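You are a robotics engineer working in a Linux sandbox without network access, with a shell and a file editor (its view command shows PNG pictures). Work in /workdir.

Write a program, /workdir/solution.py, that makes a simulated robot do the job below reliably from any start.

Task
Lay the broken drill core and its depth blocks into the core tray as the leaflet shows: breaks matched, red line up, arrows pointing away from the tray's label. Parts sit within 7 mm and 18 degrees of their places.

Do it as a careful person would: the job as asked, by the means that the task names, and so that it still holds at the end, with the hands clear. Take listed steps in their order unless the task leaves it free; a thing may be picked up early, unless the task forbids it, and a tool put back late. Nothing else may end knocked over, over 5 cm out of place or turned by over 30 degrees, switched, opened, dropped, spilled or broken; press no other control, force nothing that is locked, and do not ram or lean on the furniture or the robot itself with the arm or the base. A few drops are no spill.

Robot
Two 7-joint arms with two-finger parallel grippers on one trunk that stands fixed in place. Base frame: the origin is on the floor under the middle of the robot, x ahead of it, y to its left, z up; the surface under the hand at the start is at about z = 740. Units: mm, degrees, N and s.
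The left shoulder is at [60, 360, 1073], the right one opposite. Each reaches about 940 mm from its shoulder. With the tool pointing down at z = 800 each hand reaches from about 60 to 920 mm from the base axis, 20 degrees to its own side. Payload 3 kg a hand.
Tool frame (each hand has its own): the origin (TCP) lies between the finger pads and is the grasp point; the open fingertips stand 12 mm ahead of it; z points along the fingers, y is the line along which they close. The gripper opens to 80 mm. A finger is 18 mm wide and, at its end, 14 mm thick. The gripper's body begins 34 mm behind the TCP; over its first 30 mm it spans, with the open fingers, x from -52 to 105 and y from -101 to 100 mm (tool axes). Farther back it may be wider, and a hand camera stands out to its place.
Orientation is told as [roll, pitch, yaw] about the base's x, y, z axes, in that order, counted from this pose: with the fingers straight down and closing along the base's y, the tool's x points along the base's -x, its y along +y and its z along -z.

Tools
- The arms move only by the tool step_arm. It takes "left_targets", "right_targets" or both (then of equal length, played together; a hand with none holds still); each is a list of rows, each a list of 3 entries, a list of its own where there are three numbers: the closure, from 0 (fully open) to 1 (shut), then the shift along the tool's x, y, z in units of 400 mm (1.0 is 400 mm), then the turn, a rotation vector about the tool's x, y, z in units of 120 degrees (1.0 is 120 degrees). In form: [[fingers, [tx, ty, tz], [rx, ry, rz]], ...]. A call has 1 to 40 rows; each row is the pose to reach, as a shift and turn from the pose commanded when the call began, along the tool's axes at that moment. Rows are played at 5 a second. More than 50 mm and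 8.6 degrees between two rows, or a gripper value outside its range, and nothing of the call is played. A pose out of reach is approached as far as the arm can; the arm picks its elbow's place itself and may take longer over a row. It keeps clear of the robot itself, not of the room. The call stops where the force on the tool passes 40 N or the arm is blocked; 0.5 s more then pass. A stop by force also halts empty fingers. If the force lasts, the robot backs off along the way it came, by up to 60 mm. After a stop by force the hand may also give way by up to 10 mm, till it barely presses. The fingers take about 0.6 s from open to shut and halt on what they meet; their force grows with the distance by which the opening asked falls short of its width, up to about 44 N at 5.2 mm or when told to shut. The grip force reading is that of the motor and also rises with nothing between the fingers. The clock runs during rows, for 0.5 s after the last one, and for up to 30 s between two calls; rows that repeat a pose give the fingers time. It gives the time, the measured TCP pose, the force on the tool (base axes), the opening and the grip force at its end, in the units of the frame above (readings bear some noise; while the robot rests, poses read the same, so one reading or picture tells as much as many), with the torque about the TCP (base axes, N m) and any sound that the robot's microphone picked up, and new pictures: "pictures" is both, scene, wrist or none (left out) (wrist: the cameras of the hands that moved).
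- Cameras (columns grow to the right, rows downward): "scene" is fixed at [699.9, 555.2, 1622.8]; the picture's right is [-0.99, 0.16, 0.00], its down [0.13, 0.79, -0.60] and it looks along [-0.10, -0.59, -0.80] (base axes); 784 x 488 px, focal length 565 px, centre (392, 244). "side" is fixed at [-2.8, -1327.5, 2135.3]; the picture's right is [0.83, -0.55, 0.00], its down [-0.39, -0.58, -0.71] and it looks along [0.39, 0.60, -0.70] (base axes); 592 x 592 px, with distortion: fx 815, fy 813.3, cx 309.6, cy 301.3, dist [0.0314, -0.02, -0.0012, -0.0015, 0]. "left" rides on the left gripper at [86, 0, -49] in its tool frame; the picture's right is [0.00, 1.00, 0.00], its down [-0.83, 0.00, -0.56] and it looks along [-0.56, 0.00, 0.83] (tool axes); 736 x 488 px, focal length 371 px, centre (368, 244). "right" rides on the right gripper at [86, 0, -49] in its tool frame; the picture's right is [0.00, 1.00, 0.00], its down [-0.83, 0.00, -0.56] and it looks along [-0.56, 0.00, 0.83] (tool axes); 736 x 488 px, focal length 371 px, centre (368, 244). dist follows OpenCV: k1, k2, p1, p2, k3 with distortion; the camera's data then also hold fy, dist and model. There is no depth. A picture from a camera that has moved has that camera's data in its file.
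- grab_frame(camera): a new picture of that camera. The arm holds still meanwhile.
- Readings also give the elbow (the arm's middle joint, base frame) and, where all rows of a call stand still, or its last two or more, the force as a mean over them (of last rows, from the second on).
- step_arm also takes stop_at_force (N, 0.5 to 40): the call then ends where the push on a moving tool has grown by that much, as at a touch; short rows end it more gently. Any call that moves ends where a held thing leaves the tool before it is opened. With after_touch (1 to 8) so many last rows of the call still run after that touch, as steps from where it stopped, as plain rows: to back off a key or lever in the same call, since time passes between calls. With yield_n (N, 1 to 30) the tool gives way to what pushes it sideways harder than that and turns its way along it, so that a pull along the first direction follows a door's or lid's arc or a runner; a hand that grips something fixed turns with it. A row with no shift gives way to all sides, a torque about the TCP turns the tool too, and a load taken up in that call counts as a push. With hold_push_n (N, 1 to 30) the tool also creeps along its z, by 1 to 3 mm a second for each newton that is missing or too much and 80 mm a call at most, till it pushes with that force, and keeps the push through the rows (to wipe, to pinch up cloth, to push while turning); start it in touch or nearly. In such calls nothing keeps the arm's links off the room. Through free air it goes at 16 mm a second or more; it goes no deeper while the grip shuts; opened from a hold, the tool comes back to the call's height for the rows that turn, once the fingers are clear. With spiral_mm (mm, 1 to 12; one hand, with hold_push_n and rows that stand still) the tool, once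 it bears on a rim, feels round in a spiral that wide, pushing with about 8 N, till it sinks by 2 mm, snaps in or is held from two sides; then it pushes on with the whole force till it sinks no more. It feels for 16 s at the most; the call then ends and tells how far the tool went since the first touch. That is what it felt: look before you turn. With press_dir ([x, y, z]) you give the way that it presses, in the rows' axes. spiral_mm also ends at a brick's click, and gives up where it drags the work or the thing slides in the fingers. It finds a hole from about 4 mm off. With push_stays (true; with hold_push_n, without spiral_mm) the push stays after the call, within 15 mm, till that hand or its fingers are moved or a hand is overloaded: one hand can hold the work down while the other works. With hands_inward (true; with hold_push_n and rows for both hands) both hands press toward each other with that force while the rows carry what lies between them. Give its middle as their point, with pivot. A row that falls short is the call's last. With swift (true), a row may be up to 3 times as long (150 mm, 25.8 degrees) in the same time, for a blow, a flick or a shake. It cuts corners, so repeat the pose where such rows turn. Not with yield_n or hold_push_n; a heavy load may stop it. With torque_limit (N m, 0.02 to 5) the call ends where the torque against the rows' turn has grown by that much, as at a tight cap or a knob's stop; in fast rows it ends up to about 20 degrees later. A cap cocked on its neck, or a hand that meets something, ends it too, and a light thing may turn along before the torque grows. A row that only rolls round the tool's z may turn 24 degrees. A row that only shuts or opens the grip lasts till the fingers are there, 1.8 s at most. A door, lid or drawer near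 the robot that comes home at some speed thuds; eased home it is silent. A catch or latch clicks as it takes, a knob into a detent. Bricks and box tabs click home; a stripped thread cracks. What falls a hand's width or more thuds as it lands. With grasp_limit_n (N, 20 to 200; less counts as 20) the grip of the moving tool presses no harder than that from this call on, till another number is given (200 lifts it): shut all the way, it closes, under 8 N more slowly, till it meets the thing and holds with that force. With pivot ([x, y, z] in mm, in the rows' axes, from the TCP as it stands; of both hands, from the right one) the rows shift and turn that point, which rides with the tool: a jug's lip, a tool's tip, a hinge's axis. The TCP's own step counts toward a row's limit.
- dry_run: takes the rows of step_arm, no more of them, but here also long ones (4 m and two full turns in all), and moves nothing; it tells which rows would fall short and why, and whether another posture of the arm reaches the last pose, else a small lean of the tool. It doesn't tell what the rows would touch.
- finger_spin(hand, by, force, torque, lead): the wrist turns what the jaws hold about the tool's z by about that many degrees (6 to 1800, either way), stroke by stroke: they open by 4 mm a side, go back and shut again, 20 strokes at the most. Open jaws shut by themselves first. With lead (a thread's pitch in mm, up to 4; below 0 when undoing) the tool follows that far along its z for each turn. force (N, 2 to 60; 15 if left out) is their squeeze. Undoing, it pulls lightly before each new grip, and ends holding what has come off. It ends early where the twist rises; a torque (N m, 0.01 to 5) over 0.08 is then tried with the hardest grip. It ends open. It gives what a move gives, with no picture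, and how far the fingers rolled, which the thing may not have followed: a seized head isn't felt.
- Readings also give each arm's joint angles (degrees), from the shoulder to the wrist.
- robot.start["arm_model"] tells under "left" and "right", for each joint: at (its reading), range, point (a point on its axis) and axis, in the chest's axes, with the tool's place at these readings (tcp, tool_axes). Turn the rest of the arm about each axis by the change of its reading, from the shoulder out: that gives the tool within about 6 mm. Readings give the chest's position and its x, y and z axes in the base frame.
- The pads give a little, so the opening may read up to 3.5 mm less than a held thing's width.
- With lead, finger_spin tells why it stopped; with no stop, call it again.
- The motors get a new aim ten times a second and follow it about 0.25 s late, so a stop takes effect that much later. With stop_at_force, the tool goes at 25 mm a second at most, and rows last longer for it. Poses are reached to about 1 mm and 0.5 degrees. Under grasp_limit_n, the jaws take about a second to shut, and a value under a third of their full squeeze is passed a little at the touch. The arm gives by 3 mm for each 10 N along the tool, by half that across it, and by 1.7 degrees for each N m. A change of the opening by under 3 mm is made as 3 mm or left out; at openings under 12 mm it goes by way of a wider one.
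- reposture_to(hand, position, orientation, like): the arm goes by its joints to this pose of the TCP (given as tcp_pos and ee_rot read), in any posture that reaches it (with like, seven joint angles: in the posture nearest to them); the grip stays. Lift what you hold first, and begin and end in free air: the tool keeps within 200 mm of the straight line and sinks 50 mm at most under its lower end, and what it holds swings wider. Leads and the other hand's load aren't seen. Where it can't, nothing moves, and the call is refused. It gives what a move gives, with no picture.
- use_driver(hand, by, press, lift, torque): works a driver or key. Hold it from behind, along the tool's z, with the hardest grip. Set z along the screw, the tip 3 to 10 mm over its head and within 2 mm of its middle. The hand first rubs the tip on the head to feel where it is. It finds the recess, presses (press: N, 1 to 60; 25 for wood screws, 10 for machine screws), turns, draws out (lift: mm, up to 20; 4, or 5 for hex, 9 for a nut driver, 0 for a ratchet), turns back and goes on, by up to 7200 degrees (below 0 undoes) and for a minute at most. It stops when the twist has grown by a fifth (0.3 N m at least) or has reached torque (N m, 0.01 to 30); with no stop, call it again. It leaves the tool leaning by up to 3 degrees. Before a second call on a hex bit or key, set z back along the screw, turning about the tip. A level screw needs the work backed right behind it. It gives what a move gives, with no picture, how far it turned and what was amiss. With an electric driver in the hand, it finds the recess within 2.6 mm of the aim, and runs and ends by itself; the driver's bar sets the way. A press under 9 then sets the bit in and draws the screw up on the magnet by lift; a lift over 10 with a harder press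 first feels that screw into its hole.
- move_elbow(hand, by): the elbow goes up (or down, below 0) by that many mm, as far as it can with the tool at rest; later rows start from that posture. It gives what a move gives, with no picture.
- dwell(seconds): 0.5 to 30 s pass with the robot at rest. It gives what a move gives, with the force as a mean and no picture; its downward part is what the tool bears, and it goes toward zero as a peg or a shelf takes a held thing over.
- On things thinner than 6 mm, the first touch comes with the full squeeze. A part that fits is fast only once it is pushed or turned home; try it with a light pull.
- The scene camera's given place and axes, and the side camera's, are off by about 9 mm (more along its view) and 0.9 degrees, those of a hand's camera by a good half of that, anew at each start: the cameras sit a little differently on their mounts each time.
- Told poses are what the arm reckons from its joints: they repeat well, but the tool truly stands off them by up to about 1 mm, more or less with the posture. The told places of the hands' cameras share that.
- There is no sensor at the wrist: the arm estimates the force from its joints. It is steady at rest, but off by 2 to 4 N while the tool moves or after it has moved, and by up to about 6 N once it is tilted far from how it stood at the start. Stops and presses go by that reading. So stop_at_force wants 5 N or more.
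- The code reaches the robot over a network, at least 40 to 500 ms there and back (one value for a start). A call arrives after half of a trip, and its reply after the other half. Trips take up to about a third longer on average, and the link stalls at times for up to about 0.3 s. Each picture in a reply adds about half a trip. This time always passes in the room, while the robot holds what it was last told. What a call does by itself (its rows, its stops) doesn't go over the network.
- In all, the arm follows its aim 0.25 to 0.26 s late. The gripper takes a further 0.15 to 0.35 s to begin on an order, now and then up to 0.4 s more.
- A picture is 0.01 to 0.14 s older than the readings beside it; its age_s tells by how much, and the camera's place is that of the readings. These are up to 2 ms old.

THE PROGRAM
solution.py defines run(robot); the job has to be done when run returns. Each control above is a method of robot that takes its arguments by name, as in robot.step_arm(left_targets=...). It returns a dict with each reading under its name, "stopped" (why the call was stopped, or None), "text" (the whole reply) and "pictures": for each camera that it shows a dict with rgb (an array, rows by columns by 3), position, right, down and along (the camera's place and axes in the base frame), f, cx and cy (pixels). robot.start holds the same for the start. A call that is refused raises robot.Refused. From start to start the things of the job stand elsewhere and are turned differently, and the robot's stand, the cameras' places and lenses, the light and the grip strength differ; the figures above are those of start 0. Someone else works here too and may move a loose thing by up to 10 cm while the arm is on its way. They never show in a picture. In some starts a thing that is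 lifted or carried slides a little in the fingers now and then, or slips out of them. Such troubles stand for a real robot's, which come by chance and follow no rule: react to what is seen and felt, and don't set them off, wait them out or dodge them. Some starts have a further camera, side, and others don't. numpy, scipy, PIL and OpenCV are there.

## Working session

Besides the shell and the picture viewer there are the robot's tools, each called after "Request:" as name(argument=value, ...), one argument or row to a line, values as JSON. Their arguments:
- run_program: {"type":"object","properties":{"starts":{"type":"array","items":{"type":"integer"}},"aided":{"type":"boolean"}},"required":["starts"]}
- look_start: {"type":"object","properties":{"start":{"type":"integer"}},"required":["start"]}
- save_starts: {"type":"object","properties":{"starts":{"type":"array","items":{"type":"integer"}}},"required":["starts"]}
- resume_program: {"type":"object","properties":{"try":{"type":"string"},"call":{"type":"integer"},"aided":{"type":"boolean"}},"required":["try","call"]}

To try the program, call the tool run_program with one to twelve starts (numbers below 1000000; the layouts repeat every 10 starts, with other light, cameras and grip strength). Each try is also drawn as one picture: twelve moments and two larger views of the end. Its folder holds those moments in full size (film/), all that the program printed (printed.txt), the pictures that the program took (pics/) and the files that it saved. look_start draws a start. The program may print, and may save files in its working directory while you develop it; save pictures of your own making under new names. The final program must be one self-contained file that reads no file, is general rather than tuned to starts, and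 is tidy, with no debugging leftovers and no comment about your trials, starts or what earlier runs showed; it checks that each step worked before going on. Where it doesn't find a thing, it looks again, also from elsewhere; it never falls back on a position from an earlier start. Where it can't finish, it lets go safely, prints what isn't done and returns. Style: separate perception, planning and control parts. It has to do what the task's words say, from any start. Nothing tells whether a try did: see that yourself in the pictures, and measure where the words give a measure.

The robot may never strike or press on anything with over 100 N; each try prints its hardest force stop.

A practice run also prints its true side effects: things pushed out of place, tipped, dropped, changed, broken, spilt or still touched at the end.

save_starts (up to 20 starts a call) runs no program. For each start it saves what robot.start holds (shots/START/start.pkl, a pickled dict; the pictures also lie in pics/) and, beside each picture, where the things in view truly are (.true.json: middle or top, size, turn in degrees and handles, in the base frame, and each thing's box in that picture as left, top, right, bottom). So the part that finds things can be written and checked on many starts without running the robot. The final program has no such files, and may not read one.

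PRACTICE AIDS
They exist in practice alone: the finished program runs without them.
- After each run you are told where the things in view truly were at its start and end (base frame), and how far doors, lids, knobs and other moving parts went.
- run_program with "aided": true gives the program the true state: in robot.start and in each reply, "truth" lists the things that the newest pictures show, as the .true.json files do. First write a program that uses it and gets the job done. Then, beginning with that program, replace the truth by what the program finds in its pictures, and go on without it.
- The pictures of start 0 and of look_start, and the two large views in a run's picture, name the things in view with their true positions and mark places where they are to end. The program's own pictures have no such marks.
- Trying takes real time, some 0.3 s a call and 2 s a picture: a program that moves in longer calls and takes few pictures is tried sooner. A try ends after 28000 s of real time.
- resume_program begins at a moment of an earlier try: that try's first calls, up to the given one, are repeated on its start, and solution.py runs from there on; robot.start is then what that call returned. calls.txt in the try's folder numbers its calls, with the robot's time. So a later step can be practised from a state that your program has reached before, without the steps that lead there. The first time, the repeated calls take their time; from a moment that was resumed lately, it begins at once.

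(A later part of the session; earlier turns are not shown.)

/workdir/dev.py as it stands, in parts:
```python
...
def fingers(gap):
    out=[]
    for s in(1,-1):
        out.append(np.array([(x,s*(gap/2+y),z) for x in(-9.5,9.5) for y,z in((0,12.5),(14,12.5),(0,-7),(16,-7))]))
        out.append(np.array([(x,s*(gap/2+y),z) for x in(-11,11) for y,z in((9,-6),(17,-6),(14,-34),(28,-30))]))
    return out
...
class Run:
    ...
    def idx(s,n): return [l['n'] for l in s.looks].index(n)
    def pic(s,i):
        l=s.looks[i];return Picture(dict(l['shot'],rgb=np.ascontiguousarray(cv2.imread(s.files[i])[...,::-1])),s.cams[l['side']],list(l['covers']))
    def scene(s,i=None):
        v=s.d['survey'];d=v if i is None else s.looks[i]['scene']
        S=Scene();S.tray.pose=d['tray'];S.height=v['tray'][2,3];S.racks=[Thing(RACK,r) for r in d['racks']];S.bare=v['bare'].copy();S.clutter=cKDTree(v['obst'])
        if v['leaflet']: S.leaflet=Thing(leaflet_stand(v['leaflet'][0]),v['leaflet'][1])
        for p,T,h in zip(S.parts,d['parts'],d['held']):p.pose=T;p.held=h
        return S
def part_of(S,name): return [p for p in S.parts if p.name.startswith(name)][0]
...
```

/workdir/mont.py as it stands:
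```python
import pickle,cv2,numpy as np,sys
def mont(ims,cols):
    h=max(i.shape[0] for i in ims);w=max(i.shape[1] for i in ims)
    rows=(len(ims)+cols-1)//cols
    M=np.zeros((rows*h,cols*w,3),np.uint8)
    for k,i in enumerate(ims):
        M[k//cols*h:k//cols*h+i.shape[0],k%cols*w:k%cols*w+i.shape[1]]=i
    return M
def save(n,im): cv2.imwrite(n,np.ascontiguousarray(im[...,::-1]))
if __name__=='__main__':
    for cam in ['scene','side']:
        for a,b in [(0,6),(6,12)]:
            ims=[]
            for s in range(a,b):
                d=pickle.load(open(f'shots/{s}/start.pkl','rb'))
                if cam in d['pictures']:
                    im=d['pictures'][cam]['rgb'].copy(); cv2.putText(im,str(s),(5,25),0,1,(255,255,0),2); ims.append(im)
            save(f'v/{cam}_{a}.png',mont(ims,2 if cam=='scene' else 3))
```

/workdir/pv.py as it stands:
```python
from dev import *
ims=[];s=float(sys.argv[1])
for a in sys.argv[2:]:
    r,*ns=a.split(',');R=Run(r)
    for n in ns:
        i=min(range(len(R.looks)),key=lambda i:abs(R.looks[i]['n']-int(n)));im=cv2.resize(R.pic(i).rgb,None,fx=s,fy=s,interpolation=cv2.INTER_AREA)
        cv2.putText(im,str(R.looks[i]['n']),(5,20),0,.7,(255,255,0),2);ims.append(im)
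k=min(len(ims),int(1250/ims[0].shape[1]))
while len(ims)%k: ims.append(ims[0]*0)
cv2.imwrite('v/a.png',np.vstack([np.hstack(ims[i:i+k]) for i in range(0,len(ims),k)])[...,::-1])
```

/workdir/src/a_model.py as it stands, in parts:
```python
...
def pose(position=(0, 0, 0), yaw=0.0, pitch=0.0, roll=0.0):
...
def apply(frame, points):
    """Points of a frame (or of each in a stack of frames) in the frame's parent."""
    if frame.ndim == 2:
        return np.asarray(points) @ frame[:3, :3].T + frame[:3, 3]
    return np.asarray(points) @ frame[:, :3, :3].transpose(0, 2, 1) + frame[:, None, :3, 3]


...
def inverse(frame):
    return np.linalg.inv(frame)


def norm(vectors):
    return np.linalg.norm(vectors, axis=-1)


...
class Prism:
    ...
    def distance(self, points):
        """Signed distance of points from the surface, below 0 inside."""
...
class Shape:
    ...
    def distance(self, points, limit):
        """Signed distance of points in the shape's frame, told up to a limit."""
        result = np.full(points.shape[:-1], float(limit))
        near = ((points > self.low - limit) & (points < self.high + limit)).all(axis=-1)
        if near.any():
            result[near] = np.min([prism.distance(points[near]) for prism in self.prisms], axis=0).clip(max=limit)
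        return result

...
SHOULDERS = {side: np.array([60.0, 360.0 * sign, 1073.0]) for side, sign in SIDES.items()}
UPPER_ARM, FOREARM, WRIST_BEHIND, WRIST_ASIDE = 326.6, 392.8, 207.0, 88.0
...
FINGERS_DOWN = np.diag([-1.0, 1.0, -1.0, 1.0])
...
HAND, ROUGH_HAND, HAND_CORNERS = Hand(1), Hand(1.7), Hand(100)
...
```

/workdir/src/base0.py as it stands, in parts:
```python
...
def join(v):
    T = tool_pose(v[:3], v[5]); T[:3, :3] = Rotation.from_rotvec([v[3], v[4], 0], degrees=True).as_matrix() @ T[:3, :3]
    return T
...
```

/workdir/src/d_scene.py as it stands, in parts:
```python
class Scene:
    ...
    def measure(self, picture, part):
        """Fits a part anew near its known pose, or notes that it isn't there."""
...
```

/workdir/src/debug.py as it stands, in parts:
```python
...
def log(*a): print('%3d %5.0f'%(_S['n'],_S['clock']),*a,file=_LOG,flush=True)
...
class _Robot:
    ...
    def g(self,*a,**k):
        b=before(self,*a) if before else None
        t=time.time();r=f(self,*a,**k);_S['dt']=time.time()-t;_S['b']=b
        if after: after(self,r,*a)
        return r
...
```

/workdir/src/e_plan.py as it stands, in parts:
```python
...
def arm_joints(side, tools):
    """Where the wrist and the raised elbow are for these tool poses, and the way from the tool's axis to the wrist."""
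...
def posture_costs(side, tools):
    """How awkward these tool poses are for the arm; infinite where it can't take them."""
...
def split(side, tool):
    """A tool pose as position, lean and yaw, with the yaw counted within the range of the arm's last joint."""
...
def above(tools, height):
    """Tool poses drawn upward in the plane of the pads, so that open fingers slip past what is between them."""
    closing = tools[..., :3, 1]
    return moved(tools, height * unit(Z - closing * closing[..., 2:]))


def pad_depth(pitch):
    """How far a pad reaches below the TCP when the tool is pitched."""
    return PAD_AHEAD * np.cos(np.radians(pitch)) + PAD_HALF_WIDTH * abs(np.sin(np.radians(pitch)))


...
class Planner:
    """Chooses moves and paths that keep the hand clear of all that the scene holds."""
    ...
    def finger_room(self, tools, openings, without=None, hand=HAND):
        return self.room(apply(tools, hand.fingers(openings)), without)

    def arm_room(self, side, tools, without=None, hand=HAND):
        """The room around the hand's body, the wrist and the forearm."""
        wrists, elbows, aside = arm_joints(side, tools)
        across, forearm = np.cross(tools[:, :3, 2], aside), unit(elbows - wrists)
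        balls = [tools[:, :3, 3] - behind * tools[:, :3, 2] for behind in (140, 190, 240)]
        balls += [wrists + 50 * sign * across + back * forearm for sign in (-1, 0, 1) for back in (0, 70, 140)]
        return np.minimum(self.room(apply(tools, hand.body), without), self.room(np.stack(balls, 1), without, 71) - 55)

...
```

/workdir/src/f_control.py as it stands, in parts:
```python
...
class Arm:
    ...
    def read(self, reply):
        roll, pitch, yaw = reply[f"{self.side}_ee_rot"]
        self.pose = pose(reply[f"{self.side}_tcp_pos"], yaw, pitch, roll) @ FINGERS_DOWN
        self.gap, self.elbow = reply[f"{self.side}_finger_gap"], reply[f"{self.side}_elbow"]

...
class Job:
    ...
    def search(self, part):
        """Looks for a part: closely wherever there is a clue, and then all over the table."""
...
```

Request:
run_program(
  starts=[9,21,23,25],
  aided=true,
)

```text
start 9: the program crashed; ended at 3141 s after 1103 calls; force stops 1, the hardest at 54 N; side effects: cr piece4 on the floor; picture: runs/016_start9/film.png
truly, at the start (base frame, mm): yellow depth block middle [543.0, -304.0, 760.0], turned -26.0 degrees; short laterite piece middle [632.0, -300.0, 766.0], turned -90.0 degrees; long laterite piece middle [557.0, 163.0, 758.0], turned -108.0 degrees; short sandstone piece middle [632.0, 195.0, 766.0], turned 90.0 degrees; long sandstone piece middle [700.0, -419.0, 766.0], turned -90.0 degrees; green depth block middle [553.0, 55.0, 760.0], turned -25.0 degrees; long marl piece middle [687.0, 446.0, 758.0], turned 108.0 degrees; short marl piece middle [951.0, -344.0, 758.0], turned -109.0 degrees; long limestone piece middle [547.0, -460.0, 758.0], turned -123.0 degrees; short limestone piece middle [545.0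, 309.0, 758.0], turned -86.0 degrees; red depth block middle [569.0, -207.0, 760.0], turned 47.0 degrees; short basalt piece middle [547.0, -118.0, 758.0], turned -107.0 degrees; long basalt piece middle [921.0, 272.0, 758.0], turned -88.0 degrees; short granite piece middle [850.0, 193.0, 758.0], turned 178.0 degrees; long granite piece middle [768.0, -305.0, 766.0], turned -90.0 degrees; white depth block middle [561.0, -16.0, 760.0], turned -38.0 degrees
truly, at the end (base frame, mm): yellow depth block middle [509.0, 352.0, 750.0], turned 23.0 degrees; short laterite piece middle [771.0, 41.0, 763.0], turned -90.0 degrees; long laterite piece middle [772.0, -25.0, 763.0], turned -89.0 degrees; short sandstone piece middle [773.0, -98.0, 763.0], turned -89.0 degrees; long sandstone piece middle [773.0, -161.0, 763.0], turned -89.0 degrees; green depth block middle [713.0, 81.0, 765.0], turned 93.0 degrees; long marl piece middle [684.0, 108.0, 18.0], turned 168.0 degrees; short marl piece middle [985.0, -353.0, 758.0], turned 159.0 degrees; long limestone piece middle [714.0, -110.0, 763.0], turned -89.0 degrees; short limestone piece middle [166.0, 91.0, 64.0], turned -45.0 degrees; red depth block middle [655.0, 85.0, 765.0], turned 91.0 degrees; short basalt piece middle [654.0, 44.0, 763.0], turned -89.0 degrees; long basalt piece middle [655.0, -21.0, 763.0], turned -89.0 degrees; short granite piece middle [657.0, -82.0, 763.0], turned -89.0 degrees; long granite piece middle [657.0, -149.0, 763.0], turned -89.0 degrees; white depth block middle [657.0, -201.0, 765.0], turned 91.0 degrees
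Not done: the yellow depth block is not at its place in the tray.
Not done: the long marl piece is not at its place in the tray.
Not done: the short marl piece is not at its place in the tray.
Not done: the short limestone piece is not at its place in the tray.
Traceback (most recent call last):
  File "solution.py", line 1806, in run
    try: _run(_Robot(robot))
         ~~~~^^^^^^^^^^^^^^^
  File "solution.py", line 1730, in run
    job.run()
    ~~~~~~~^^
  File "solution.py", line 1511, in run
    self.inspect()
    ~~~~~~~~~~~~^^
  File "solution.py", line 1762, in g
    t=time.time();r=f(self,*a,**k);_S['dt']=time.time()-t;_S['b']=b
                    ~^^^^^^^^^^^^^
  File "solution.py", line 1710, in inspect
    if picture := self.look_at(apply(self.scene.tray.pose, (x, -10, 20)), 250):
                  ~~~~~~~~~~~~^^^^^^^^^^^^^^^^^^^^^^^^^^^^^^^^^^^^^^^^^^^^^^^^
  File "solution.py", line 1581, in look_at
    return self.arms[side].look() if side and self.travel(self.arms[side], tool) else None
           ~~~~~~~~~~~~~~~~~~~~^^
  File "solution.py", line 1762, in g
    t=time.time();r=f(self,*a,**k);_S['dt']=time.time()-t;_S['b']=b
                    ~^^^^^^^^^^^^^
  File "solution.py", line 1484, in look
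    reply = self.robot.grab_frame(camera=self.side)
  File "solution.py", line 1755, in call
    if _S['n']==1100: raise RuntimeError('dev cap on calls')
                      ^^^^^^^^^^^^^^^^^^^^^^^^^^^^^^^^^^^^^^
RuntimeError: dev cap on calls

start 21: the program ran to its end; ended at 2325 s after 984 calls; force stops 0; side effects: cr piece1 on the floor; picture: runs/016_start21/film.png
truly, at the start (base frame, mm): yellow depth block middle [581.0, -92.0, 760.0], turned -27.0 degrees; short laterite piece middle [682.0, -300.0, 766.0], turned -90.0 degrees; long laterite piece middle [905.0, 194.0, 758.0], turned 165.0 degrees; short sandstone piece middle [919.0, 297.0, 758.0], turned 98.0 degrees; long sandstone piece middle [588.0, -395.0, 758.0], turned 87.0 degrees; green depth block middle [600.0, 8.0, 760.0], turned -39.0 degrees; long marl piece middle [692.0, 319.0, 766.0], turned -90.0 degrees; short marl piece middle [818.0, -439.0, 766.0], turned -90.0 degrees; long limestone piece middle [618.0, -528.0, 758.0], turned -16.0 degrees; short limestone piece middle [604.0, 266.0, 758.0], turned -61.0 degrees; red depth block middle [593.0, -254.0, 760.0], turned 81.0 degrees; short basalt piece middle [926.0, -366.0, 758.0], turned 81.0 degrees; long basalt piece middle [760.0, 204.0, 766.0], turned -90.0 degrees; short granite piece middle [689.0, 435.0, 758.0], turned -160.0 degrees; long granite piece middle [818.0, -305.0, 766.0], turned -90.0 degrees; white depth block middle [601.0, 103.0, 760.0], turned -24.0 degrees
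truly, at the end (base frame, mm): yellow depth block middle [824.0, 83.0, 765.0], turned -89.0 degrees; short laterite piece middle [823.0, 39.0, 763.0], turned -90.0 degrees; long laterite piece middle [457.0, -107.0, 18.0], turned -170.0 degrees; short sandstone piece middle [823.0, -99.0, 763.0], turned -90.0 degrees; long sandstone piece middle [823.0, -163.0, 763.0], turned -90.0 degrees; green depth block middle [765.0, 84.0, 765.0], turned -90.0 degrees; long marl piece middle [765.0, 25.0, 763.0], turned -90.0 degrees; short marl piece middle [766.0, -41.0, 763.0], turned -90.0 degrees; long limestone piece middle [766.0, -113.0, 763.0], turned -90.0 degrees; short limestone piece middle [766.0, -179.0, 763.0], turned -90.0 degrees; red depth block middle [707.0, 81.0, 765.0], turned 90.0 degrees; short basalt piece middle [707.0, 42.0, 763.0], turned -90.0 degrees; long basalt piece middle [706.0, -22.0, 763.0], turned -90.0 degrees; short granite piece middle [708.0, -83.0, 763.0], turned -90.0 degrees; long granite piece middle [707.0, -150.0, 763.0], turned -90.0 degrees; white depth block middle [707.0, -202.0, 765.0], turned 91.0 degrees
Not done: the long laterite piece is not at its place in the tray.

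start 23: the program crashed; ended at 3019 s after 1103 calls; force stops 0; side effects: cr block0 on the floor; cr piece1 on the floor; picture: runs/016_start23/film.png
truly, at the start (base frame, mm): yellow depth block middle [588.0, -174.0, 760.0], turned 167.0 degrees; short laterite piece middle [904.0, -545.0, 758.0], turned -172.0 degrees; long laterite piece middle [749.0, 337.0, 758.0], turned 142.0 degrees; short sandstone piece middle [635.0, -16.0, 758.0], turned -107.0 degrees; long sandstone piece middle [750.0, -520.0, 766.0], turned -90.0 degrees; green depth block middle [607.0, 122.0, 760.0], turned 30.0 degrees; long marl piece middle [682.0, 221.0, 766.0], turned -90.0 degrees; short marl piece middle [818.0, -539.0, 766.0], turned -90.0 degrees; long limestone piece middle [666.0, -654.0, 758.0], turned -28.0 degrees; short limestone piece middle [601.0, 245.0, 758.0], turned 179.0 degrees; red depth block middle [622.0, -287.0, 760.0], turned 164.0 degrees; short basalt piece middle [750.0, -397.0, 766.0], turned -90.0 degrees; long basalt piece middle [750.0, 106.0, 766.0], turned -90.0 degrees; short granite piece middle [916.0, 208.0, 758.0], turned -78.0 degrees; long granite piece middle [607.0, -423.0, 758.0], turned 71.0 degrees; white depth block middle [593.0, -100.0, 760.0], turned 133.0 degrees
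truly, at the end (base frame, mm): yellow depth block middle [636.0, -103.0, 10.0], turned -143.0 degrees; short laterite piece middle [822.0, -62.0, 763.0], turned -90.0 degrees; long laterite piece middle [553.0, -113.0, 18.0], turned -8.0 degrees; short sandstone piece middle [823.0, -201.0, 763.0], turned -90.0 degrees; long sandstone piece middle [823.0, -263.0, 763.0], turned -90.0 degrees; green depth block middle [765.0, -18.0, 765.0], turned -90.0 degrees; long marl piece middle [765.0, -76.0, 763.0], turned -90.0 degrees; short marl piece middle [764.0, -141.0, 763.0], turned -90.0 degrees; long limestone piece middle [765.0, -215.0, 763.0], turned -90.0 degrees; short limestone piece middle [765.0, -281.0, 763.0], turned -90.0 degrees; red depth block middle [707.0, -16.0, 765.0], turned -91.0 degrees; short basalt piece middle [707.0, -58.0, 763.0], turned -90.0 degrees; long basalt piece middle [707.0, -122.0, 763.0], turned -90.0 degrees; short granite piece middle [706.0, -183.0, 763.0], turned -90.0 degrees; long granite piece middle [706.0, -250.0, 763.0], turned -90.0 degrees; white depth block middle [557.0, 332.0, 750.0], turned -177.0 degrees
Not done: the yellow depth block is not at its place in the tray.
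Not done: the long laterite piece is not at its place in the tray.
Not done: the white depth block is not at its place in the tray.
Traceback (most recent call last):
  File "solution.py", line 1806, in run
    try: _run(_Robot(robot))
         ~~~~^^^^^^^^^^^^^^^
  File "solution.py", line 1730, in run
    job.run()
    ~~~~~~~^^
  File "solution.py", line 1509, in run
    self.lay(due[0])
    ~~~~~~~~^^^^^^^^
  File "solution.py", line 1762, in g
    t=time.time();r=f(self,*a,**k);_S['dt']=time.time()-t;_S['b']=b
                    ~^^^^^^^^^^^^^
  File "solution.py", line 1604, in lay
    if setbacks == self.SETBACKS or not self.search(part) or self.sits(part, self.GOOD_FIT):
                                        ~~~~~~~~~~~^^^^^^
  File "solution.py", line 1762, in g
    t=time.time();r=f(self,*a,**k);_S['dt']=time.time()-t;_S['b']=b
                    ~^^^^^^^^^^^^^
  File "solution.py", line 1592, in search
    picture = self.look_at(np.r_[part.clues[followed][:2, 3], scene.height + 20], 210)
  File "solution.py", line 1581, in look_at
    return self.arms[side].look() if side and self.travel(self.arms[side], tool) else None
           ~~~~~~~~~~~~~~~~~~~~^^
  File "solution.py", line 1762, in g
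    t=time.time();r=f(self,*a,**k);_S['dt']=time.time()-t;_S['b']=b
                    ~^^^^^^^^^^^^^
  File "solution.py", line 1484, in look
    reply = self.robot.grab_frame(camera=self.side)
  File "solution.py", line 1755, in call
    if _S['n']==1100: raise RuntimeError('dev cap on calls')
                      ^^^^^^^^^^^^^^^^^^^^^^^^^^^^^^^^^^^^^^
RuntimeError: dev cap on calls

start 25: the program crashed; ended at 2412 s after 1102 calls; force stops 0; side effects: none; picture: runs/016_start25/film.png
truly, at the start (base frame, mm): yellow depth block middle [566.0, -201.0, 760.0], turned -7.0 degrees; short laterite piece middle [581.0, -748.0, 758.0], turned -174.0 degrees; long laterite piece middle [895.0, 81.0, 758.0], turned 19.0 degrees; short sandstone piece middle [557.0, -74.0, 758.0], turned 178.0 degrees; long sandstone piece middle [700.0, -619.0, 766.0], turned -90.0 degrees; green depth block middle [570.0, -151.0, 760.0], turned 103.0 degrees; long marl piece middle [632.0, 121.0, 766.0], turned -90.0 degrees; short marl piece middle [892.0, -640.0, 758.0], turned 95.0 degrees; long limestone piece middle [632.0, -626.0, 766.0], turned 90.0 degrees; short limestone piece middle [900.0, 192.0, 758.0], turned 58.0 degrees; red depth block middle [562.0, -656.0, 760.0], turned -104.0 degrees; short basalt piece middle [700.0, -497.0, 766.0], turned -90.0 degrees; long basalt piece middle [570.0, 162.0, 758.0], turned 65.0 degrees; short granite piece middle [652.0, 250.0, 758.0], turned 33.0 degrees; long granite piece middle [555.0, -531.0, 758.0], turned 121.0 degrees; white depth block middle [559.0, 79.0, 760.0], turned -66.0 degrees
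truly, at the end (base frame, mm): yellow depth block middle [542.0, -4.0, 750.0], turned -122.0 degrees; short laterite piece middle [773.0, -159.0, 763.0], turned -90.0 degrees; long laterite piece middle [774.0, -228.0, 763.0], turned -90.0 degrees; short sandstone piece middle [773.0, -299.0, 763.0], turned -90.0 degrees; long sandstone piece middle [772.0, -363.0, 763.0], turned -90.0 degrees; green depth block middle [551.0, -190.0, 760.0], turned -1.0 degrees; long marl piece middle [715.0, -175.0, 763.0], turned -90.0 degrees; short marl piece middle [715.0, -240.0, 763.0], turned -90.0 degrees; long limestone piece middle [715.0, -313.0, 763.0], turned -90.0 degrees; short limestone piece middle [715.0, -380.0, 763.0], turned -90.0 degrees; red depth block middle [657.0, -118.0, 765.0], turned 90.0 degrees; short basalt piece middle [656.0, -158.0, 763.0], turned -90.0 degrees; long basalt piece middle [657.0, -222.0, 763.0], turned -90.0 degrees; short granite piece middle [657.0, -282.0, 763.0], turned -90.0 degrees; long granite piece middle [657.0, -350.0, 763.0], turned -90.0 degrees; white depth block middle [657.0, -401.0, 765.0], turned -90.0 degrees
Not done: the yellow depth block is not at its place in the tray.
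Not done: the green depth block is not at its place in the tray.
Traceback (most recent call last):
  File "solution.py", line 1806, in run
    try: _run(_Robot(robot))
         ~~~~^^^^^^^^^^^^^^^
  File "solution.py", line 1730, in run
    job.run()
    ~~~~~~~^^
  File "solution.py", line 1512, in run
    self.inspect()
    ~~~~~~~~~~~~^^
  File "solution.py", line 1762, in g
    t=time.time();r=f(self,*a,**k);_S['dt']=time.time()-t;_S['b']=b
                    ~^^^^^^^^^^^^^
  File "solution.py", line 1710, in inspect
    if picture := self.look_at(apply(self.scene.tray.pose, (x, -10, 20)), 250):
                  ~~~~~~~~~~~~^^^^^^^^^^^^^^^^^^^^^^^^^^^^^^^^^^^^^^^^^^^^^^^^
  File "solution.py", line 1581, in look_at
    return self.arms[side].look() if side and self.travel(self.arms[side], tool) else None
                                              ~~~~~~~~~~~^^^^^^^^^^^^^^^^^^^^^^^
  File "solution.py", line 1565, in travel
    return all(self.park(other) for other in self.arms.values() if other is not arm) and self.go(arm, goal, load)
                                                                                         ~~~~~~~^^^^^^^^^^^^^^^^^
  File "solution.py", line 1825, in _chaos
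    return _go(self,arm,goal,load)
  File "solution.py", line 1569, in go
    if arrived := path is not None and arm.follow(path):
                                       ~~~~~~~~~~^^^^^^
  File "solution.py", line 1762, in g
    t=time.time();r=f(self,*a,**k);_S['dt']=time.time()-t;_S['b']=b
                    ~^^^^^^^^^^^^^
  File "solution.py", line 1452, in follow
    if not (self.play(tools, **options) and alike(self.pose, tools[-1], 1.3, 0.8)):
            ~~~~~~~~~^^^^^^^^^^^^^^^^^^
  File "solution.py", line 1444, in play
    reply = self.robot.step_arm(**{f"{self.side}_targets": rows}, **options)
  File "solution.py", line 1755, in call
    if _S['n']==1100: raise RuntimeError('dev cap on calls')
                      ^^^^^^^^^^^^^^^^^^^^^^^^^^^^^^^^^^^^^^
RuntimeError: dev cap on calls
```

```bash
cd /workdir; for s in 9 21 23 25; do echo == $s; grep -h -E "CHAOS|held thing|FOUND|SEARCHED.*False" runs/016_start$s/log.txt | sed -E 's/ +/ /g; s/ piece//; s/ depth block//; s/stopped in row//; s/; the commanded.*//' | cut -c1-130 | head -28; done
```

```text
== 9
 59 159 CHAOS drop [733.2 15.3 842.6] yaw 159 tilt 23 lean -3
 67 179 FOUND yellow [762.2 61.5 763.4][ -0.9 -63. -179.5] ERR [0.2 0.5 0.4] -1 tilt 118
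 79 214 CHAOS drop [561.1 439.8 824.5] yaw 87 tilt 5 lean 5
 82 219 FOUND yellow [508.9 352. 749.8][172.6 -90. -35.1] ERR [-0.1 0.1 -0.2] -30 tilt 90
 87 236 !  5 (left hand): the held thing left the tool
100 273 FOUND short limestone [546.2 303.9 758. ][-87.2 0. -0.3] ERR [ 0.1 0.2 -0. ] -0
108 298 CHAOS drop [ 535.7 -113.1 815.8] yaw -157 tilt 0 lean -0
275 766 CHAOS drop [ 751.5 -227.6 828.5] yaw 90 tilt 3 lean -3
278 773 FOUND long sandstone [ 697.8 -287.1 765.9][ -90. 0. -149.7] ERR [-0.1 -0.9 -0.1] -0 tilt 108
356 1000 !  5 (left hand): the held thing left the tool
360 1012 FOUND green [560.1 55.7 760. ][157.7 0. -0. ] ERR [-0.9 -0.3 -0.1] -0
369 1042 CHAOS drop [711.9 84.2 826. ] yaw -89 tilt 0 lean -0
372 1048 FOUND green [712.4 81.9 765. ][91.7 0. 0. ] ERR [-0.6 0.9 -0.1] -1
395 1121 CHAOS drop [563.5 219.3 821.8] yaw -9 tilt 27 lean 12
418 1174 SEARCHED long marl False
448 1250 SEARCHED long marl False
463 1296 !  1 (right hand): the held thing left the tool
603 1689 FOUND short marl [ 983.3 -352. 758. ][159.5 -0. -72.4] ERR [-0. 0.4 -0. ] 0 tilt 72
628 1753 SEARCHED short limestone False
670 1876 FOUND short marl [ 983.2 -352.1 758. ][159.7 -0. -72. ] ERR [-0.1 0.3 -0. ] 1 tilt 72
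693 1934 SEARCHED short limestone False
778 2178 !  5 (left hand): the held thing left the tool
781 2183 FOUND long basalt [540.9 138. 758. ][-0.2 -0. 70.7] ERR [ 0.2 0. -0. ] -0 tilt 72
790 2212 CHAOS drop [540. 141. 819.8] yaw -126 tilt 18 lean -11
793 2218 FOUND long basalt [519.6 149.1 758. ][-104.8 0. 176.1] ERR [-0.7 -4.1 -0. ] 0 tilt 126
816 2310 CHAOS drop [540.3 146.1 819.8] yaw 0 tilt 18 lean -18
819 2314 FOUND long basalt [539.4 145.2 758. ][-1.2 0. 70.3] ERR [-0.3 0.2 -0. ] -0 tilt 72
827 2342 CHAOS drop [540.5 142.2 819.5] yaw -167 tilt 18 lean -17
== 21
 57 125 FOUND short marl [ 818.3 -440.6 765.8][-89.5 0. -0.3] ERR [ 0.3 0.1 -0.2] 0
 85 192 CHAOS drop [ 604.2 -167.7 819.9] yaw 0 tilt 0 lean 0
 88 194 FOUND short laterite [ 610.3 -174.4 757.8][-166.3 -0. -0.7] ERR [ 1.2 0.8 -0.2] -0
100 223 CHAOS drop [754. -24.4 826.8] yaw -115 tilt 11 lean 8
107 238 FOUND short laterite [713. -52.5 770.7][-165.6 17.4 73.4] ERR [-0.1 0.8 0.7] -2 tilt 78
178 416 CHAOS drop [638.4 -70.1 818.8] yaw 178 tilt 30 lean 0
187 434 FOUND long laterite [646.7 -76.9 770.4][ 171.4 17. -175.6] ERR [ 0.5 -0. 0.6] 0 tilt 158
227 533 CHAOS drop [ 601.4 -113.4 819.5] yaw 45 tilt 23 lean -23
230 536 FOUND long laterite [ 599.1 -120.4 763.4][-135.6 1.9 -167.7] ERR [-3.3 -2.8 5.4] 0 tilt 90
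248 590 CHAOS drop [ 601.9 -113.5 819.3] yaw -135 tilt 23 lean 22
282 652 SEARCHED long laterite False
322 736 SEARCHED long laterite False
342 786 CHAOS drop [687.7 -8.6 823.1] yaw -25 tilt 20 lean 18
350 802 FOUND short sandstone [708. 52.1 771.3][-146.4 19.4 37.5] ERR [-0.4 0.2 2.7] 1 tilt 42
358 822 CHAOS drop [ 603.8 -119.9 821.6] yaw 8 tilt 30 lean 23
376 860 FOUND short sandstone [ 635.3 -121.7 757.8][-170.5 -0.1 -160.5] ERR [-1.5 -1. -0.2] 1 tilt 108
389 899 CHAOS drop [ 607. -116.3 821.6] yaw 43 tilt 18 lean -13
394 905 FOUND short sandstone [ 617.2 -127.5 757.8][-152.9 0. 164.4] ERR [-3.4 -2.3 -0.2] 0 tilt 108
417 972 CHAOS drop [ 602.3 -114.5 819.2] yaw 45 tilt 23 lean -22
420 976 FOUND short sandstone [ 605.8 -118.6 757.8][-137.3 -0. -71.7] ERR [ 0.5 0.2 -0.2] 1 tilt 72
428 996 CHAOS drop [ 605.9 -115.7 819.8] yaw -27 tilt 14 lean -12
431 999 FOUND short sandstone [ 584.6 -123.9 757.8][-176.2 0. -72.7] ERR [ 0.8 0.9 -0.2] 1 tilt 72
826 1955 SEARCHED long laterite False
868 2046 SEARCHED long laterite False
918 2166 SEARCHED long laterite False
962 2259 SEARCHED long laterite False
== 23
 60 135 CHAOS drop [719.8 -85.8 841. ] yaw 135 tilt 9 lean -1
 64 143 FOUND yellow [ 607.4 -168.1 750.4][-44.2 90. 139.2] ERR [ 0.4 -0.1 0.4] 73 tilt 90
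 79 181 CHAOS drop [607.1 322.3 821.6] yaw 83 tilt 0 lean 0
205 523 CHAOS drop [ 821.3 -129.2 828.6] yaw 90 tilt 9 lean -9
208 527 FOUND long laterite [ 821.4 -130.6 765.5][-90.1 0.1 -36.4] ERR [-0.6 0.3 2.5] -0 tilt 37
221 570 CHAOS drop [ 635.1 -234.9 827.8] yaw 12 tilt 13 lean -13
251 649 SEARCHED long laterite False
287 751 SEARCHED long laterite False
318 841 CHAOS drop [712.3 -96.9 830.7] yaw 136 tilt 9 lean -6
321 847 FOUND short laterite [753.6 -83.6 772.1][172.9 -22.7 39.8] ERR [ 0.6 -0.2 -0.6] -0 tilt 44
438 1156 CHAOS drop [ 780.3 -256.6 828.4] yaw -90 tilt 0 lean 0
441 1160 FOUND short marl [ 767.9 -291.5 775.5][-59.7 -43.1 45.4] ERR [-0.7 -0.4 2.3] 0 tilt 60
450 1190 CHAOS drop [ 603.4 -143.4 822.9] yaw -8 tilt 29 lean 22
457 1202 FOUND short marl [ 637.1 -184.2 758.5][-177.1 -0. -72.4] ERR [-0.1 -0.2 0.5] -0 tilt 72
465 1222 CHAOS drop [ 604.6 -137.9 820.9] yaw -0 tilt 18 lean -18
468 1225 FOUND short marl [ 615.5 -162.2 758.6][178.6 0. -70.4] ERR [ 0.3 -0.2 0.6] -0 tilt 72
476 1243 CHAOS drop [ 603.8 -138.1 820.4] yaw 0 tilt 18 lean -18
488 1265 FOUND short marl [ 608.2 -163.7 758.6][179.5 -0. -89.6] ERR [-0. -0.8 0.6] 0 tilt 90
518 1331 CHAOS drop [ 678. -142.6 823.3] yaw 42 tilt 10 lean 7
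521 1334 FOUND short marl [600.8 -58.8 758.5][-157.8 0. -72.1] ERR [-0.6 -0.1 0.5] 0 tilt 72
612 1570 FOUND white [698.9 17.6 765.5][-90.1 -27.3 1.9] ERR [ 141.9 -314.4 15.4] 87 tilt 90
733 1924 FOUND white [691.6 10.1 764.6][89.7 0. 0. ] ERR [ 134.6 -321.9 14.5] 87 tilt 90
765 2018 FOUND white [804. 14.5 764.6][89.8 0. 0. ] ERR [ 247. -317.5 14.5] 87 tilt 90
771 2037 FOUND white [693.8 9.2 769.2][89.9 -3.3 -0.2] ERR [ 136.8 -322.8 19.2] 87 tilt 90
785 2077 FOUND white [806. 11.4 760.6][89.9 0. 0. ] ERR [ 249. -320.6 10.5] 87 tilt 90
794 2102 FOUND white [805. 11.4 761.6][88.8 0. 0. ] ERR [ 248. -320.6 11.5] 86 tilt 90
858 2266 SEARCHED white False
903 2404 SEARCHED white False
== 25
 63 144 CHAOS drop [ 772.9 -116.9 841. ] yaw 0 tilt 0 lean -0
 66 146 FOUND yellow [ 738.2 -130.6 776.1][103.5 0. 0. ] ERR [ 0.2 0.4 -0.9] 0
 75 171 CHAOS drop [ 762.9 -120.8 843.3] yaw 55 tilt 0 lean -0
 78 174 FOUND yellow [ 784.1 -181.9 765.9][ 174.7 -58.5 -175.6] ERR [-0.9 1.1 2.9] -5 tilt 119
109 244 CHAOS drop [542.6 -75.2 820.7] yaw 0 tilt 0 lean -0
118 259 FOUND green [ 543.6 -125.6 760.1][-0.4 0. 0. ] ERR [-0.4 1.4 0.1] 1
137 304 CHAOS drop [ 544.4 -152.6 820.8] yaw -0 tilt 0 lean 0
142 314 FOUND green [ 600.8 -185.8 760.1][33.5 0. -0. ] ERR [ 7.8 3.2 10.1] 21 tilt 90
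156 348 CHAOS drop [ 568.7 -264.6 810.5] yaw 62 tilt 0 lean 0
160 355 FOUND green [ 604. -252. 760.1][35.9 -0. 0. ] ERR [ 2. -2. 0.1] -1 tilt 180
288 646 CHAOS drop [ 551.8 -315.6 821. ] yaw 180 tilt 0 lean 0
296 662 FOUND green [ 549.6 -298.8 760. ][ 6.6 0. 180. ] ERR [-0.4 0.2 0.1] 1 tilt 180
326 722 CHAOS drop [ 548.6 -152.3 821.3] yaw -0 tilt 0 lean -0
334 735 FOUND green [ 550.2 -189.4 760. ][178.6 -0. 180. ] ERR [-0.8 0.6 0.1] -0 tilt 180
403 899 CHAOS drop [539.9 75.9 815.8] yaw 0 tilt 0 lean 0
414 926 CHAOS drop [540.2 76.2 815.6] yaw 0 tilt 0 lean -0
507 1132 CHAOS drop [ 771.7 -367.5 827.3] yaw -90 tilt 5 lean 5
510 1136 FOUND long sandstone [ 767.1 -433.4 783.5][-88.5 27.8 -31.5] ERR [-0. 0.3 -1.5] -1 tilt 41
590 1308 FOUND long marl [541.1 37.4 758.1][ -0.2 0. 159.7] ERR [-0.9 0.3 0.1] -0 tilt 90
590 1308 FOUND long basalt [544.5 105.7 758.1][-7.2 0. 91.4] ERR [-0.2 0.5 0.1] -0 tilt 90
```

```bash
cd /workdir && python - <<'E'
import glob,re
for f in sorted(glob.glob('runs/0[01]*/log.txt')):
    L=open(f).read().split('\n');g=None;out=[];n=0
    for i,l in enumerate(L):
        if re.search(r'grip [lr] 0 gap',l): g=l;n+=1
        if 'held thing left' in l:
            nx=L[i+1] if 'short' in L[i+1] else ''
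            out.append('   call+%d t+%.0f %s from %s at %s'%(int(l.split()[0])-int(g.split()[0]),float(l.split()[1])-float(g.split()[1]),re.search(r'row \d+',l)[0],re.search(r'\[.*?\]',g)[0],nx and re.search(r'\[.*?\]',nx)[0]))
    print(f.split('/')[1],n,'grips',len(out),'slips');print('\n'.join(out),end='\n' if out else '')
E
```

```text
010_start4 0 grips 0 slips
011_start4 61 grips 0 slips
012_start1 24 grips 0 slips
012_start4 34 grips 0 slips
012_start9 30 grips 5 slips
   call+2 t+5 row 12 from [ 545.1 -274.3  767.5] at [714.2 -25.5 825.9]
   call+2 t+5 row 14 from [632.2 180.9 775.7] at [695.5  57.2 828.6]
   call+1 t+1 row 4 from [ 568.9 -207.1  773. ] at 
   call+1 t+2 row 4 from [919.9 274.4 765.7] at 
   call+1 t+2 row 4 from [ 767.9 -306.9  774.5] at 
014_start10 21 grips 2 slips
   call+2 t+4 row 5 from [ 560.9 -434.8  773.6] at [ 587.3 -380.5  829.3]
   call+1 t+2 row 5 from [ 708.1 -487.3  775.3] at [ 709.2 -486.9  766.1]
014_start12 18 grips 0 slips
014_start13 21 grips 0 slips
014_start15 0 grips 0 slips
014_start16 0 grips 0 slips
014_start17 0 grips 0 slips
014_start18 0 grips 0 slips
014_start19 0 grips 0 slips
015_start11 41 grips 3 slips
   call+1 t+1 row 5 from [ 593.5 -252.4  770.3] at 
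   call+2 t+7 row 20 from [ 593.2 -253.8  772.8] at 
   call+2 t+3 row 7 from [605.4  25.2 767.9] at [644.2  32.9 826.1]
015_start15 38 grips 1 slips
   call+2 t+5 row 9 from [ 565.6 -201.5  780.4] at [ 692.6 -149.7  837.8]
015_start16 20 grips 1 slips
   call+1 t+2 row 5 from [800.3 339.  761.1] at [800.3 339.6 757.8]
015_start17 17 grips 0 slips
015_start18 16 grips 0 slips
015_start19 17 grips 0 slips
016_start21 42 grips 0 slips
016_start23 46 grips 0 slips
016_start25 63 grips 0 slips
016_start9 40 grips 5 slips
   call+1 t+2 row 5 from [545.5 305.  761. ] at 
   call+1 t+1 row 5 from [553.8  55.3 765.9] at 
   call+68 t+175 row 1 from [563.5 219.3 821.8] at 
   call+1 t+2 row 5 from [541.  140.9 765.1] at 
   call+1 t+2 row 5 from [542.2 149.2 766.4] at 
```

```bash
cd /workdir && awk '$1>=448 && $1<=480' runs/016_start9/log.txt | sed -E 's/ +/ /g' | cut -c1-170; grep -n -B3 -A3 -E "force on the tool (passed|pass|rose)|54" runs/016_start9/log.txt | grep -i -B2 -A2 "stopped.*force" | sed -E 's/ +/ /g' | cut -c1-170 | head -20
```

```text
448 1250 SEARCHED long marl piece False
448 1250 INSPECT
450 1256 tray True [714.2 -57.9 740. ][-89.4 -0. 0. ]
450 1256 measure short sandstone piece PLACE [ 0.3 1. -0.1][-0.7 0. 1.2] ERR [ 0.6 0.6 -0. ] -1 tilt 1 scores [9.9 9.8 9.8]
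450 1256 measure long sandstone piece PLACE [ 0.4 0. -0.1][ 0.1 0. -1.7] ERR [ 0.3 -0.7 -0. ] -0 scores [9.8 9.8 9.8]
454 1269 tray True [713.9 -57.8 740. ][-89.3 -0. 0. ]
454 1269 measure short laterite piece PLACE [ 0.7 0.2 -0. ][-0.4 0. -0.7] ERR [-0.1 0.8 -0. ] 0 scores [9.3 9.2 9.2]
454 1269 measure long laterite piece PLACE [-0.3 0.1 -0. ][-0.1 0. -1.6] ERR [-0.4 -0.4 -0. ] -0 tilt 1 scores [9.7 9.8 9.8]
454 1269 measure green depth block PLACE [-2.9 -0.5 0. ][ 3. -0. 0.] ERR [-0.2 0.8 -0.1] 1 scores [9. 9. 9.]
454 1269 LAY short marl piece [ 950.6 -345.5 758. ][-108.7 -0. -0.3]
454 1269 SEARCHED short marl piece True
454 1269 plan short marl piece right 19.6 open 78 lift 0.0 REST [556. 104. 758.][180. -0. 0.] 1.0s
461 1289 measure short marl piece [ 951. -346.7 758. ][-109. 0. 0.5] ERR [ 0.6 -1. -0. ] 0 scores [10.7 10.7 10.7]
461 1289 refined short marl piece right 17.3 open 78 lift 0.0 REST [556. 104. 758.][180. -0. 0.] 0.4s
463 1296 ! stopped in row 1 (right hand): the held thing left the tool; the commanded pose is now the []
464 1298 grip r 0 gap 0.0 [ 934.5 -358.6 768.5] yaw -139 tilt 50 lean 4 F [ 3.5 -1.1 0.8]
465 1300 grip r 78 gap 77.5 [ 934.5 -358.6 768.5] yaw -139 tilt 50 lean 4 F [ 3.6 -1.2 0.8]
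466 1302 SEARCHED short marl piece True
466 1302 plan NO MOVE
466 1302 INSPECT
469 1311 tray True [714. -58. 740.][-89.4 -0. 0. ]
469 1311 measure short sandstone piece PLACE [ 0.4 1.1 -0.1][-0.5 0. 1.6] ERR [ 0.5 0.5 -0. ] -1 tilt 1 scores [9.9 9.9 9.9]
469 1311 measure long sandstone piece PLACE [ 0.5 -0.1 -0.1][ 0.1 0. -1.9] ERR [ 0. -0.8 -0. ] -0 scores [9.4 9.4 9.4]
474 1325 tray True [713.7 -58.1 740. ][-89.3 -0. 0. ]
474 1325 measure short laterite piece PLACE [ 0.8 0.1 -0. ][-0.4 0. -0.6] ERR [-0.4 0.6 -0. ] 0 scores [9.2 9.6 9.6]
474 1325 measure long laterite piece PLACE [-0.3 0.1 -0. ][-0. 0. -1.6] ERR [-0.6 -0.6 -0. ] -0 tilt 1 scores [10. 10. 10.]
474 1325 measure green depth block PLACE [-2.9 -0.2 0. ][ 2.4 -0. 0. ] ERR [-0.7 0.5 -0.1] 0 scores [8.4 8.2 8.2]
479 1340 measure short marl piece [ 983. -352.9 758. ][159.7 -0. -72.4] ERR [-0.3 -0.5 -0. ] 1 tilt 72 scores [0.1 0. 8.8 2.2 8.8]
479 1340 SEARCHED short marl piece True
479 1340 plan NO MOVE
479 1340 INSPECT
29- 72 197 short left [765.1 59.3 787.5] yaw -93 tilt 5 lean 5 aim [761.4 60.5 773.9] yaw -94 tilt 4 lean 4
30- 72 197 grip l 0 gap 22.1 [765.1 59.3 787.5] yaw -93 tilt 5 lean 5 F [-1.4 1.6 21.3]
31: 73 198 ! stopped in row 3 (left hand): the force on the tool passed its limit at 54 N (the readings []
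32- 74 200 short left [766.7 60.4 791.9] yaw -93 tilt 5 lean 5 aim [765.1 59.3 842.5] yaw -93 tilt 5 lean 5
33- 79 214 grip l 0 gap 0.0 [561.1 439.8 824.5] yaw 87 tilt 5 lean 5 F [ 0.1 -0.2 2.1]
--
434-757 2120 hold [ 4. -1.8 -0.9][-0.5 1.5 2.3] ERR [-1. -0.6 1. ] 0 tilt 84
435-757 2120 tray True [714.8 -58.1 740. ][-89.3 -0. 0. ]
436-758 2125 ! stopped in row 15 (left hand): the force on the tool changed by as much as was asked; the []
437-760 2129 grip l 44 gap 44.4 [517.9 134.3 770.5] yaw 30 tilt 23 lean 10 F [-0.9 -0.5 0.8]
438:762 2131 measure long basalt piece [542.3 150.9 758. ][34.9 -0. 91.2] ERR [ 0.3 0.7 -0. ] -0 tilt 90 scores [9.2 9.3 8.3]
```

```bash
cd /workdir && cat > t18.py <<'E'
from dev import *
R=Run('016_start9');i=R.idx(461);S=R.scene(i);p=part_of(S,'short marl');P=Planner(S);S.measure(R.pic(i),p)
print(S.leaflet.pose[:3,3],S.leaflet.shape.low,S.leaflet.shape.high)
def poses(t,y,pi,r):
    T=np.tile(np.eye(4),(len(y),1,1));T[:,:3,:3]=Rotation.from_euler('ZYX',np.column_stack([y,pi,r]),degrees=True).as_matrix();T[:,:3,3]=t;return T
rng=np.random.default_rng(0);N=100000;out=[]
c=p.shape.corners;lines=[np.linspace(c[a],c[b],60) for a,b in((0,36),(18,54))]
for it in range(12):
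    par=np.column_stack([rng.uniform(-50,-10,N),rng.uniform(0,30,N),rng.uniform(-20,20,N),rng.uniform(-15,15,N),rng.uniform(30,70,N),rng.uniform(3,16,N)])
    s,x,y,l,pi,b=par.T;o=0*s
    G=poses(0,s,o,l)@poses(np.column_stack([x,y,pad_depth(pi)-b]),o,pi,o)@FINGERS_DOWN
    T=p.pose@G;slack=UPPER_ARM+FOREARM-norm(arm_joints('right',T)[0]-SHOULDERS['right'])
    ok=slack>2;par,G,T,slack=par[ok],G[ok],T[ok],slack[ok]
    I=inverse(G);ov=np.min([((np.abs(apply(I,L))[...,::2]<(9,12)).all(-1)).mean(1)*norm(L[0]-L[-1]) for L in lines],0)
    ok=ov>3;par,G,T,slack,ov=par[ok],G[ok],T[ok],slack[ok],ov[ok]
    own=p.shape.distance(apply(G,HAND.fingers(80.)),6).min(1);ok=own>2;par,G,T,slack,own,ov=par[ok],G[ok],T[ok],slack[ok],own[ok],ov[ok]
    fr=P.finger_room(T,80.,p);ar=np.minimum(P.arm_room('right',T,p),P.arm_room('right',above(T,55),p));ok=(fr>1)&(ar>2)
    out+=[np.r_[par[k],slack[k],ov[k],own[k],fr[k],ar[k],split('right',T[k]),posture_costs('right',T[k:k+1])] for k in np.flatnonzero(ok)]
out=np.array(out);print(len(out));print('skew x y lean pitch bite | slack overlap own fr ar')
np.set_printoptions(precision=0,linewidth=200)
for sl,a in((2,2),(6,2),(6,6),(4,5)):
    o=out[(out[:,6]>sl)&(out[:,10]>a)];print(sl,a,len(o));print(o[np.argsort(-o[:,7])[:6]].round())
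E
python t18.py
```

```text
[823.81 -59.77 739.99] [-202.    0.    0.] [222.   167.43 290.  ]
3477
skew x y lean pitch bite | slack overlap own fr ar
2 2 3477
[[ -29.   11.   -7.    5.   49.   11.    3.   21.    2.    1.    3.  938. -349.  761.   30.  -40. -136.   inf]
 [ -30.   12.   -7.    4.   49.   11.    3.   20.    3.    2.    3.  937. -350.  761.   30.  -39. -137.   inf]
 [ -33.   13.   -5.   -0.   50.   12.    3.   20.    3.    6.    3.  938. -351.  761.   31.  -40. -142.   inf]
 [ -32.   14.   -6.   -0.   48.   12.    2.   20.    3.    6.    3.  936. -351.  761.   30.  -37. -141.   inf]
 [ -30.   12.   -7.   -0.   52.    8.    2.   18.    3.   10.    5.  938. -349.  764.   34.  -40. -139.   inf]
 [ -37.   13.   -1.   -4.   52.   10.    3.   18.    6.    5.    2.  940. -353.  762.   31.  -42. -148.   inf]]
6 2 1246
[[ -33.   14.   -5.    2.   51.    9.    7.   14.    3.    7.    2.  937. -352.  764.   30.  -42. -141.    8.]
 [ -33.   14.   -2.    5.   52.    9.    7.   14.    6.    3.    3.  938. -353.  763.   29.  -43. -139.    7.]
 [ -32.   18.   -6.    3.   49.   13.    8.   14.    2.    1.    3.  933. -353.  759.   29.  -40. -139.    7.]
 [ -31.   17.   -6.    4.   47.   12.    7.   14.    3.    2.    4.  933. -353.  761.   28.  -39. -138.    7.]
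 [ -34.   16.   -5.    2.   51.   11.    8.   14.    3.    5.    3.  935. -353.  761.   30.  -42. -142.    8.]
 [ -31.   17.   -6.    1.   54.    9.    7.   13.    2.    8.    2.  934. -353.  764.   35.  -42. -139.    8.]]
6 6 261
[[ -28.   19.   -8.    3.   48.    9.    6.   11.    2.    5.    7.  931. -354.  763.   31.  -37. -135.    7.]
 [ -27.   18.   -7.    6.   45.    9.    6.   11.    3.    2.    7.  933. -353.  763.   27.  -37. -133.    7.]
 [ -32.   17.   -3.    1.   52.    7.    6.   11.    5.    9.    6.  936. -355.  765.   32.  -41. -140.    8.]
 [ -30.   22.   -7.    3.   46.   12.    8.   10.    2.    3.    8.  929. -356.  760.   29.  -36. -137.    7.]
 [ -29.   19.   -5.    6.   45.   10.    6.   10.    5.    2.    8.  933. -356.  763.   27.  -37. -135.    7.]
 [ -31.   18.   -5.    3.   50.    8.    8.   10.    3.    6.    7.  934. -354.  764.   31.  -40. -138.    7.]]
4 5 861
[[ -30.   16.   -5.    5.   48.   11.    5.   15.    4.    1.    5.  935. -353.  761.   29.  -39. -136.   inf]
 [ -31.   19.   -6.    0.   46.   13.    4.   14.    2.    4.    6.  932. -354.  760.   29.  -36. -140.   inf]
 [ -33.   19.    1.    3.   48.   13.    4.   13.    6.    1.    5.  937. -359.  760.   27.  -39. -140.   inf]
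 [ -29.   13.   -3.    7.   49.    9.    4.   13.    6.    2.    5.  939. -353.  763.   29.  -40. -135.   inf]
 [ -32.   21.   -6.    1.   46.   14.    6.   13.    3.    2.    6.  931. -355.  759.   28.  -36. -140.    8.]
 [ -33.   15.   -2.    1.   51.    8.    5.   13.    5.    9.    6.  937. -354.  765.   31.  -41. -141.   inf]]
```

```bash
cd /workdir && awk '$1>=66 && $1<=135' runs/016_start9/log.txt | grep -v -E "SEARCHED.*True|tray True" | sed -E 's/ +/ /g; s/ piece//; s/ depth block//' | cut -c1-150; python pv.py .8 016_start9,69,80
```

```text
 67 179 FOUND yellow [762.2 61.5 763.4][ -0.9 -63. -179.5] ERR [0.2 0.5 0.4] -1 tilt 118
 67 179 plan yellow left 62.1 open 56 lift 0.0 REST [560. 440. 757.8][ 180. -63. -179.5] 2.2s
 69 187 measure yellow [761.9 60.2 762.4][ -3.5 -61.9 -176.6] ERR [-0.1 -0.8 -0.6] -4 tilt 118 scores [3.6 3.9 9.2]
 72 197 short left [765.1 59.3 787.5] yaw -93 tilt 5 lean 5 aim [761.4 60.5 773.9] yaw -94 tilt 4 lean 4
 72 197 grip l 0 gap 22.1 [765.1 59.3 787.5] yaw -93 tilt 5 lean 5 F [-1.4 1.6 21.3]
 73 198 ! stopped in row 3 (left hand): the force on the tool passed its limit at 54 N (the readings []
 74 200 short left [766.7 60.4 791.9] yaw -93 tilt 5 lean 5 aim [765.1 59.3 842.5] yaw -93 tilt 5 lean 5
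 79 214 grip l 0 gap 0.0 [561.1 439.8 824.5] yaw 87 tilt 5 lean 5 F [ 0.1 -0.2 2.1]
 79 214 CHAOS drop [561.1 439.8 824.5] yaw 87 tilt 5 lean 5
 82 219 FOUND yellow [508.9 352. 749.8][172.6 -90. -35.1] ERR [-0.1 0.1 -0.2] -30 tilt 90
 82 219 plan short limestone left 2.7 open 44 lift 0.0 REST [ 532. -252. 758.][180. -0. 0.] 1.5s
 84 227 measure short limestone [544.9 305.4 758. ][-85.9 0. -0.2] ERR [-0.3 -0.3 -0. ] 0 scores [9.3 9.3 9.3]
 86 234 grip l 0 gap 35.5 [545.5 305. 761. ] yaw -86 tilt 0 lean -0 F [-0.1 1.3 1.4]
 87 236 ! stopped in row 5 (left hand): the held thing left the tool; the commanded pose is now the []
 88 238 plan NO MOVE
 88 238 INSPECT
100 273 measure yellow [508.9 352.2 749.8][ 55.4 -90. 82. ] ERR [-0.1 0.2 -0.2] 32 tilt 90 scores [8.9 8.8 8.8]
100 273 FOUND short limestone [546.2 303.9 758. ][-87.2 0. -0.3] ERR [ 0.1 0.2 -0. ] -0
100 273 plan short limestone left 2.7 open 44 lift 0.0 REST [ 532. -252. 758.][180. -0. 0.] 1.0s
102 280 measure short limestone [546.3 303.1 758. ][-87.5 0. -0.4] ERR [ 0.1 -0.7 -0. ] -1 scores [9.4 9.4 9.4]
104 287 grip l 0 gap 35.5 [546.4 303.5 761. ] yaw -87 tilt 1 lean -1 F [0.3 0.3 1.1]
107 296 ! None ['heard: thud']
108 298 grip l 0 gap 0.0 [ 535.7 -113.1 815.8] yaw -157 tilt 0 lean -0 F [-0.2 -1. 1. ]
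108 298 CHAOS drop [ 535.7 -113.1 815.8] yaw -157 tilt 0 lean -0
109 298 plan NO MOVE
109 298 INSPECT
122 337 measure yellow [508.9 352.2 749.8][ 98.8 -90. 38.4] ERR [-0.1 0.2 -0.2] 76 tilt 90 scores [9. 8.9 8.9]
122 337 plan NO MOVE
122 337 INSPECT
135 374 measure yellow [509. 352.5 749.8][146.8 -90. -9.4] ERR [-0.1 0.6 -0.2] -56 tilt 90 scores [8.9 8.9 8.9]
135 374 INSPECT
```

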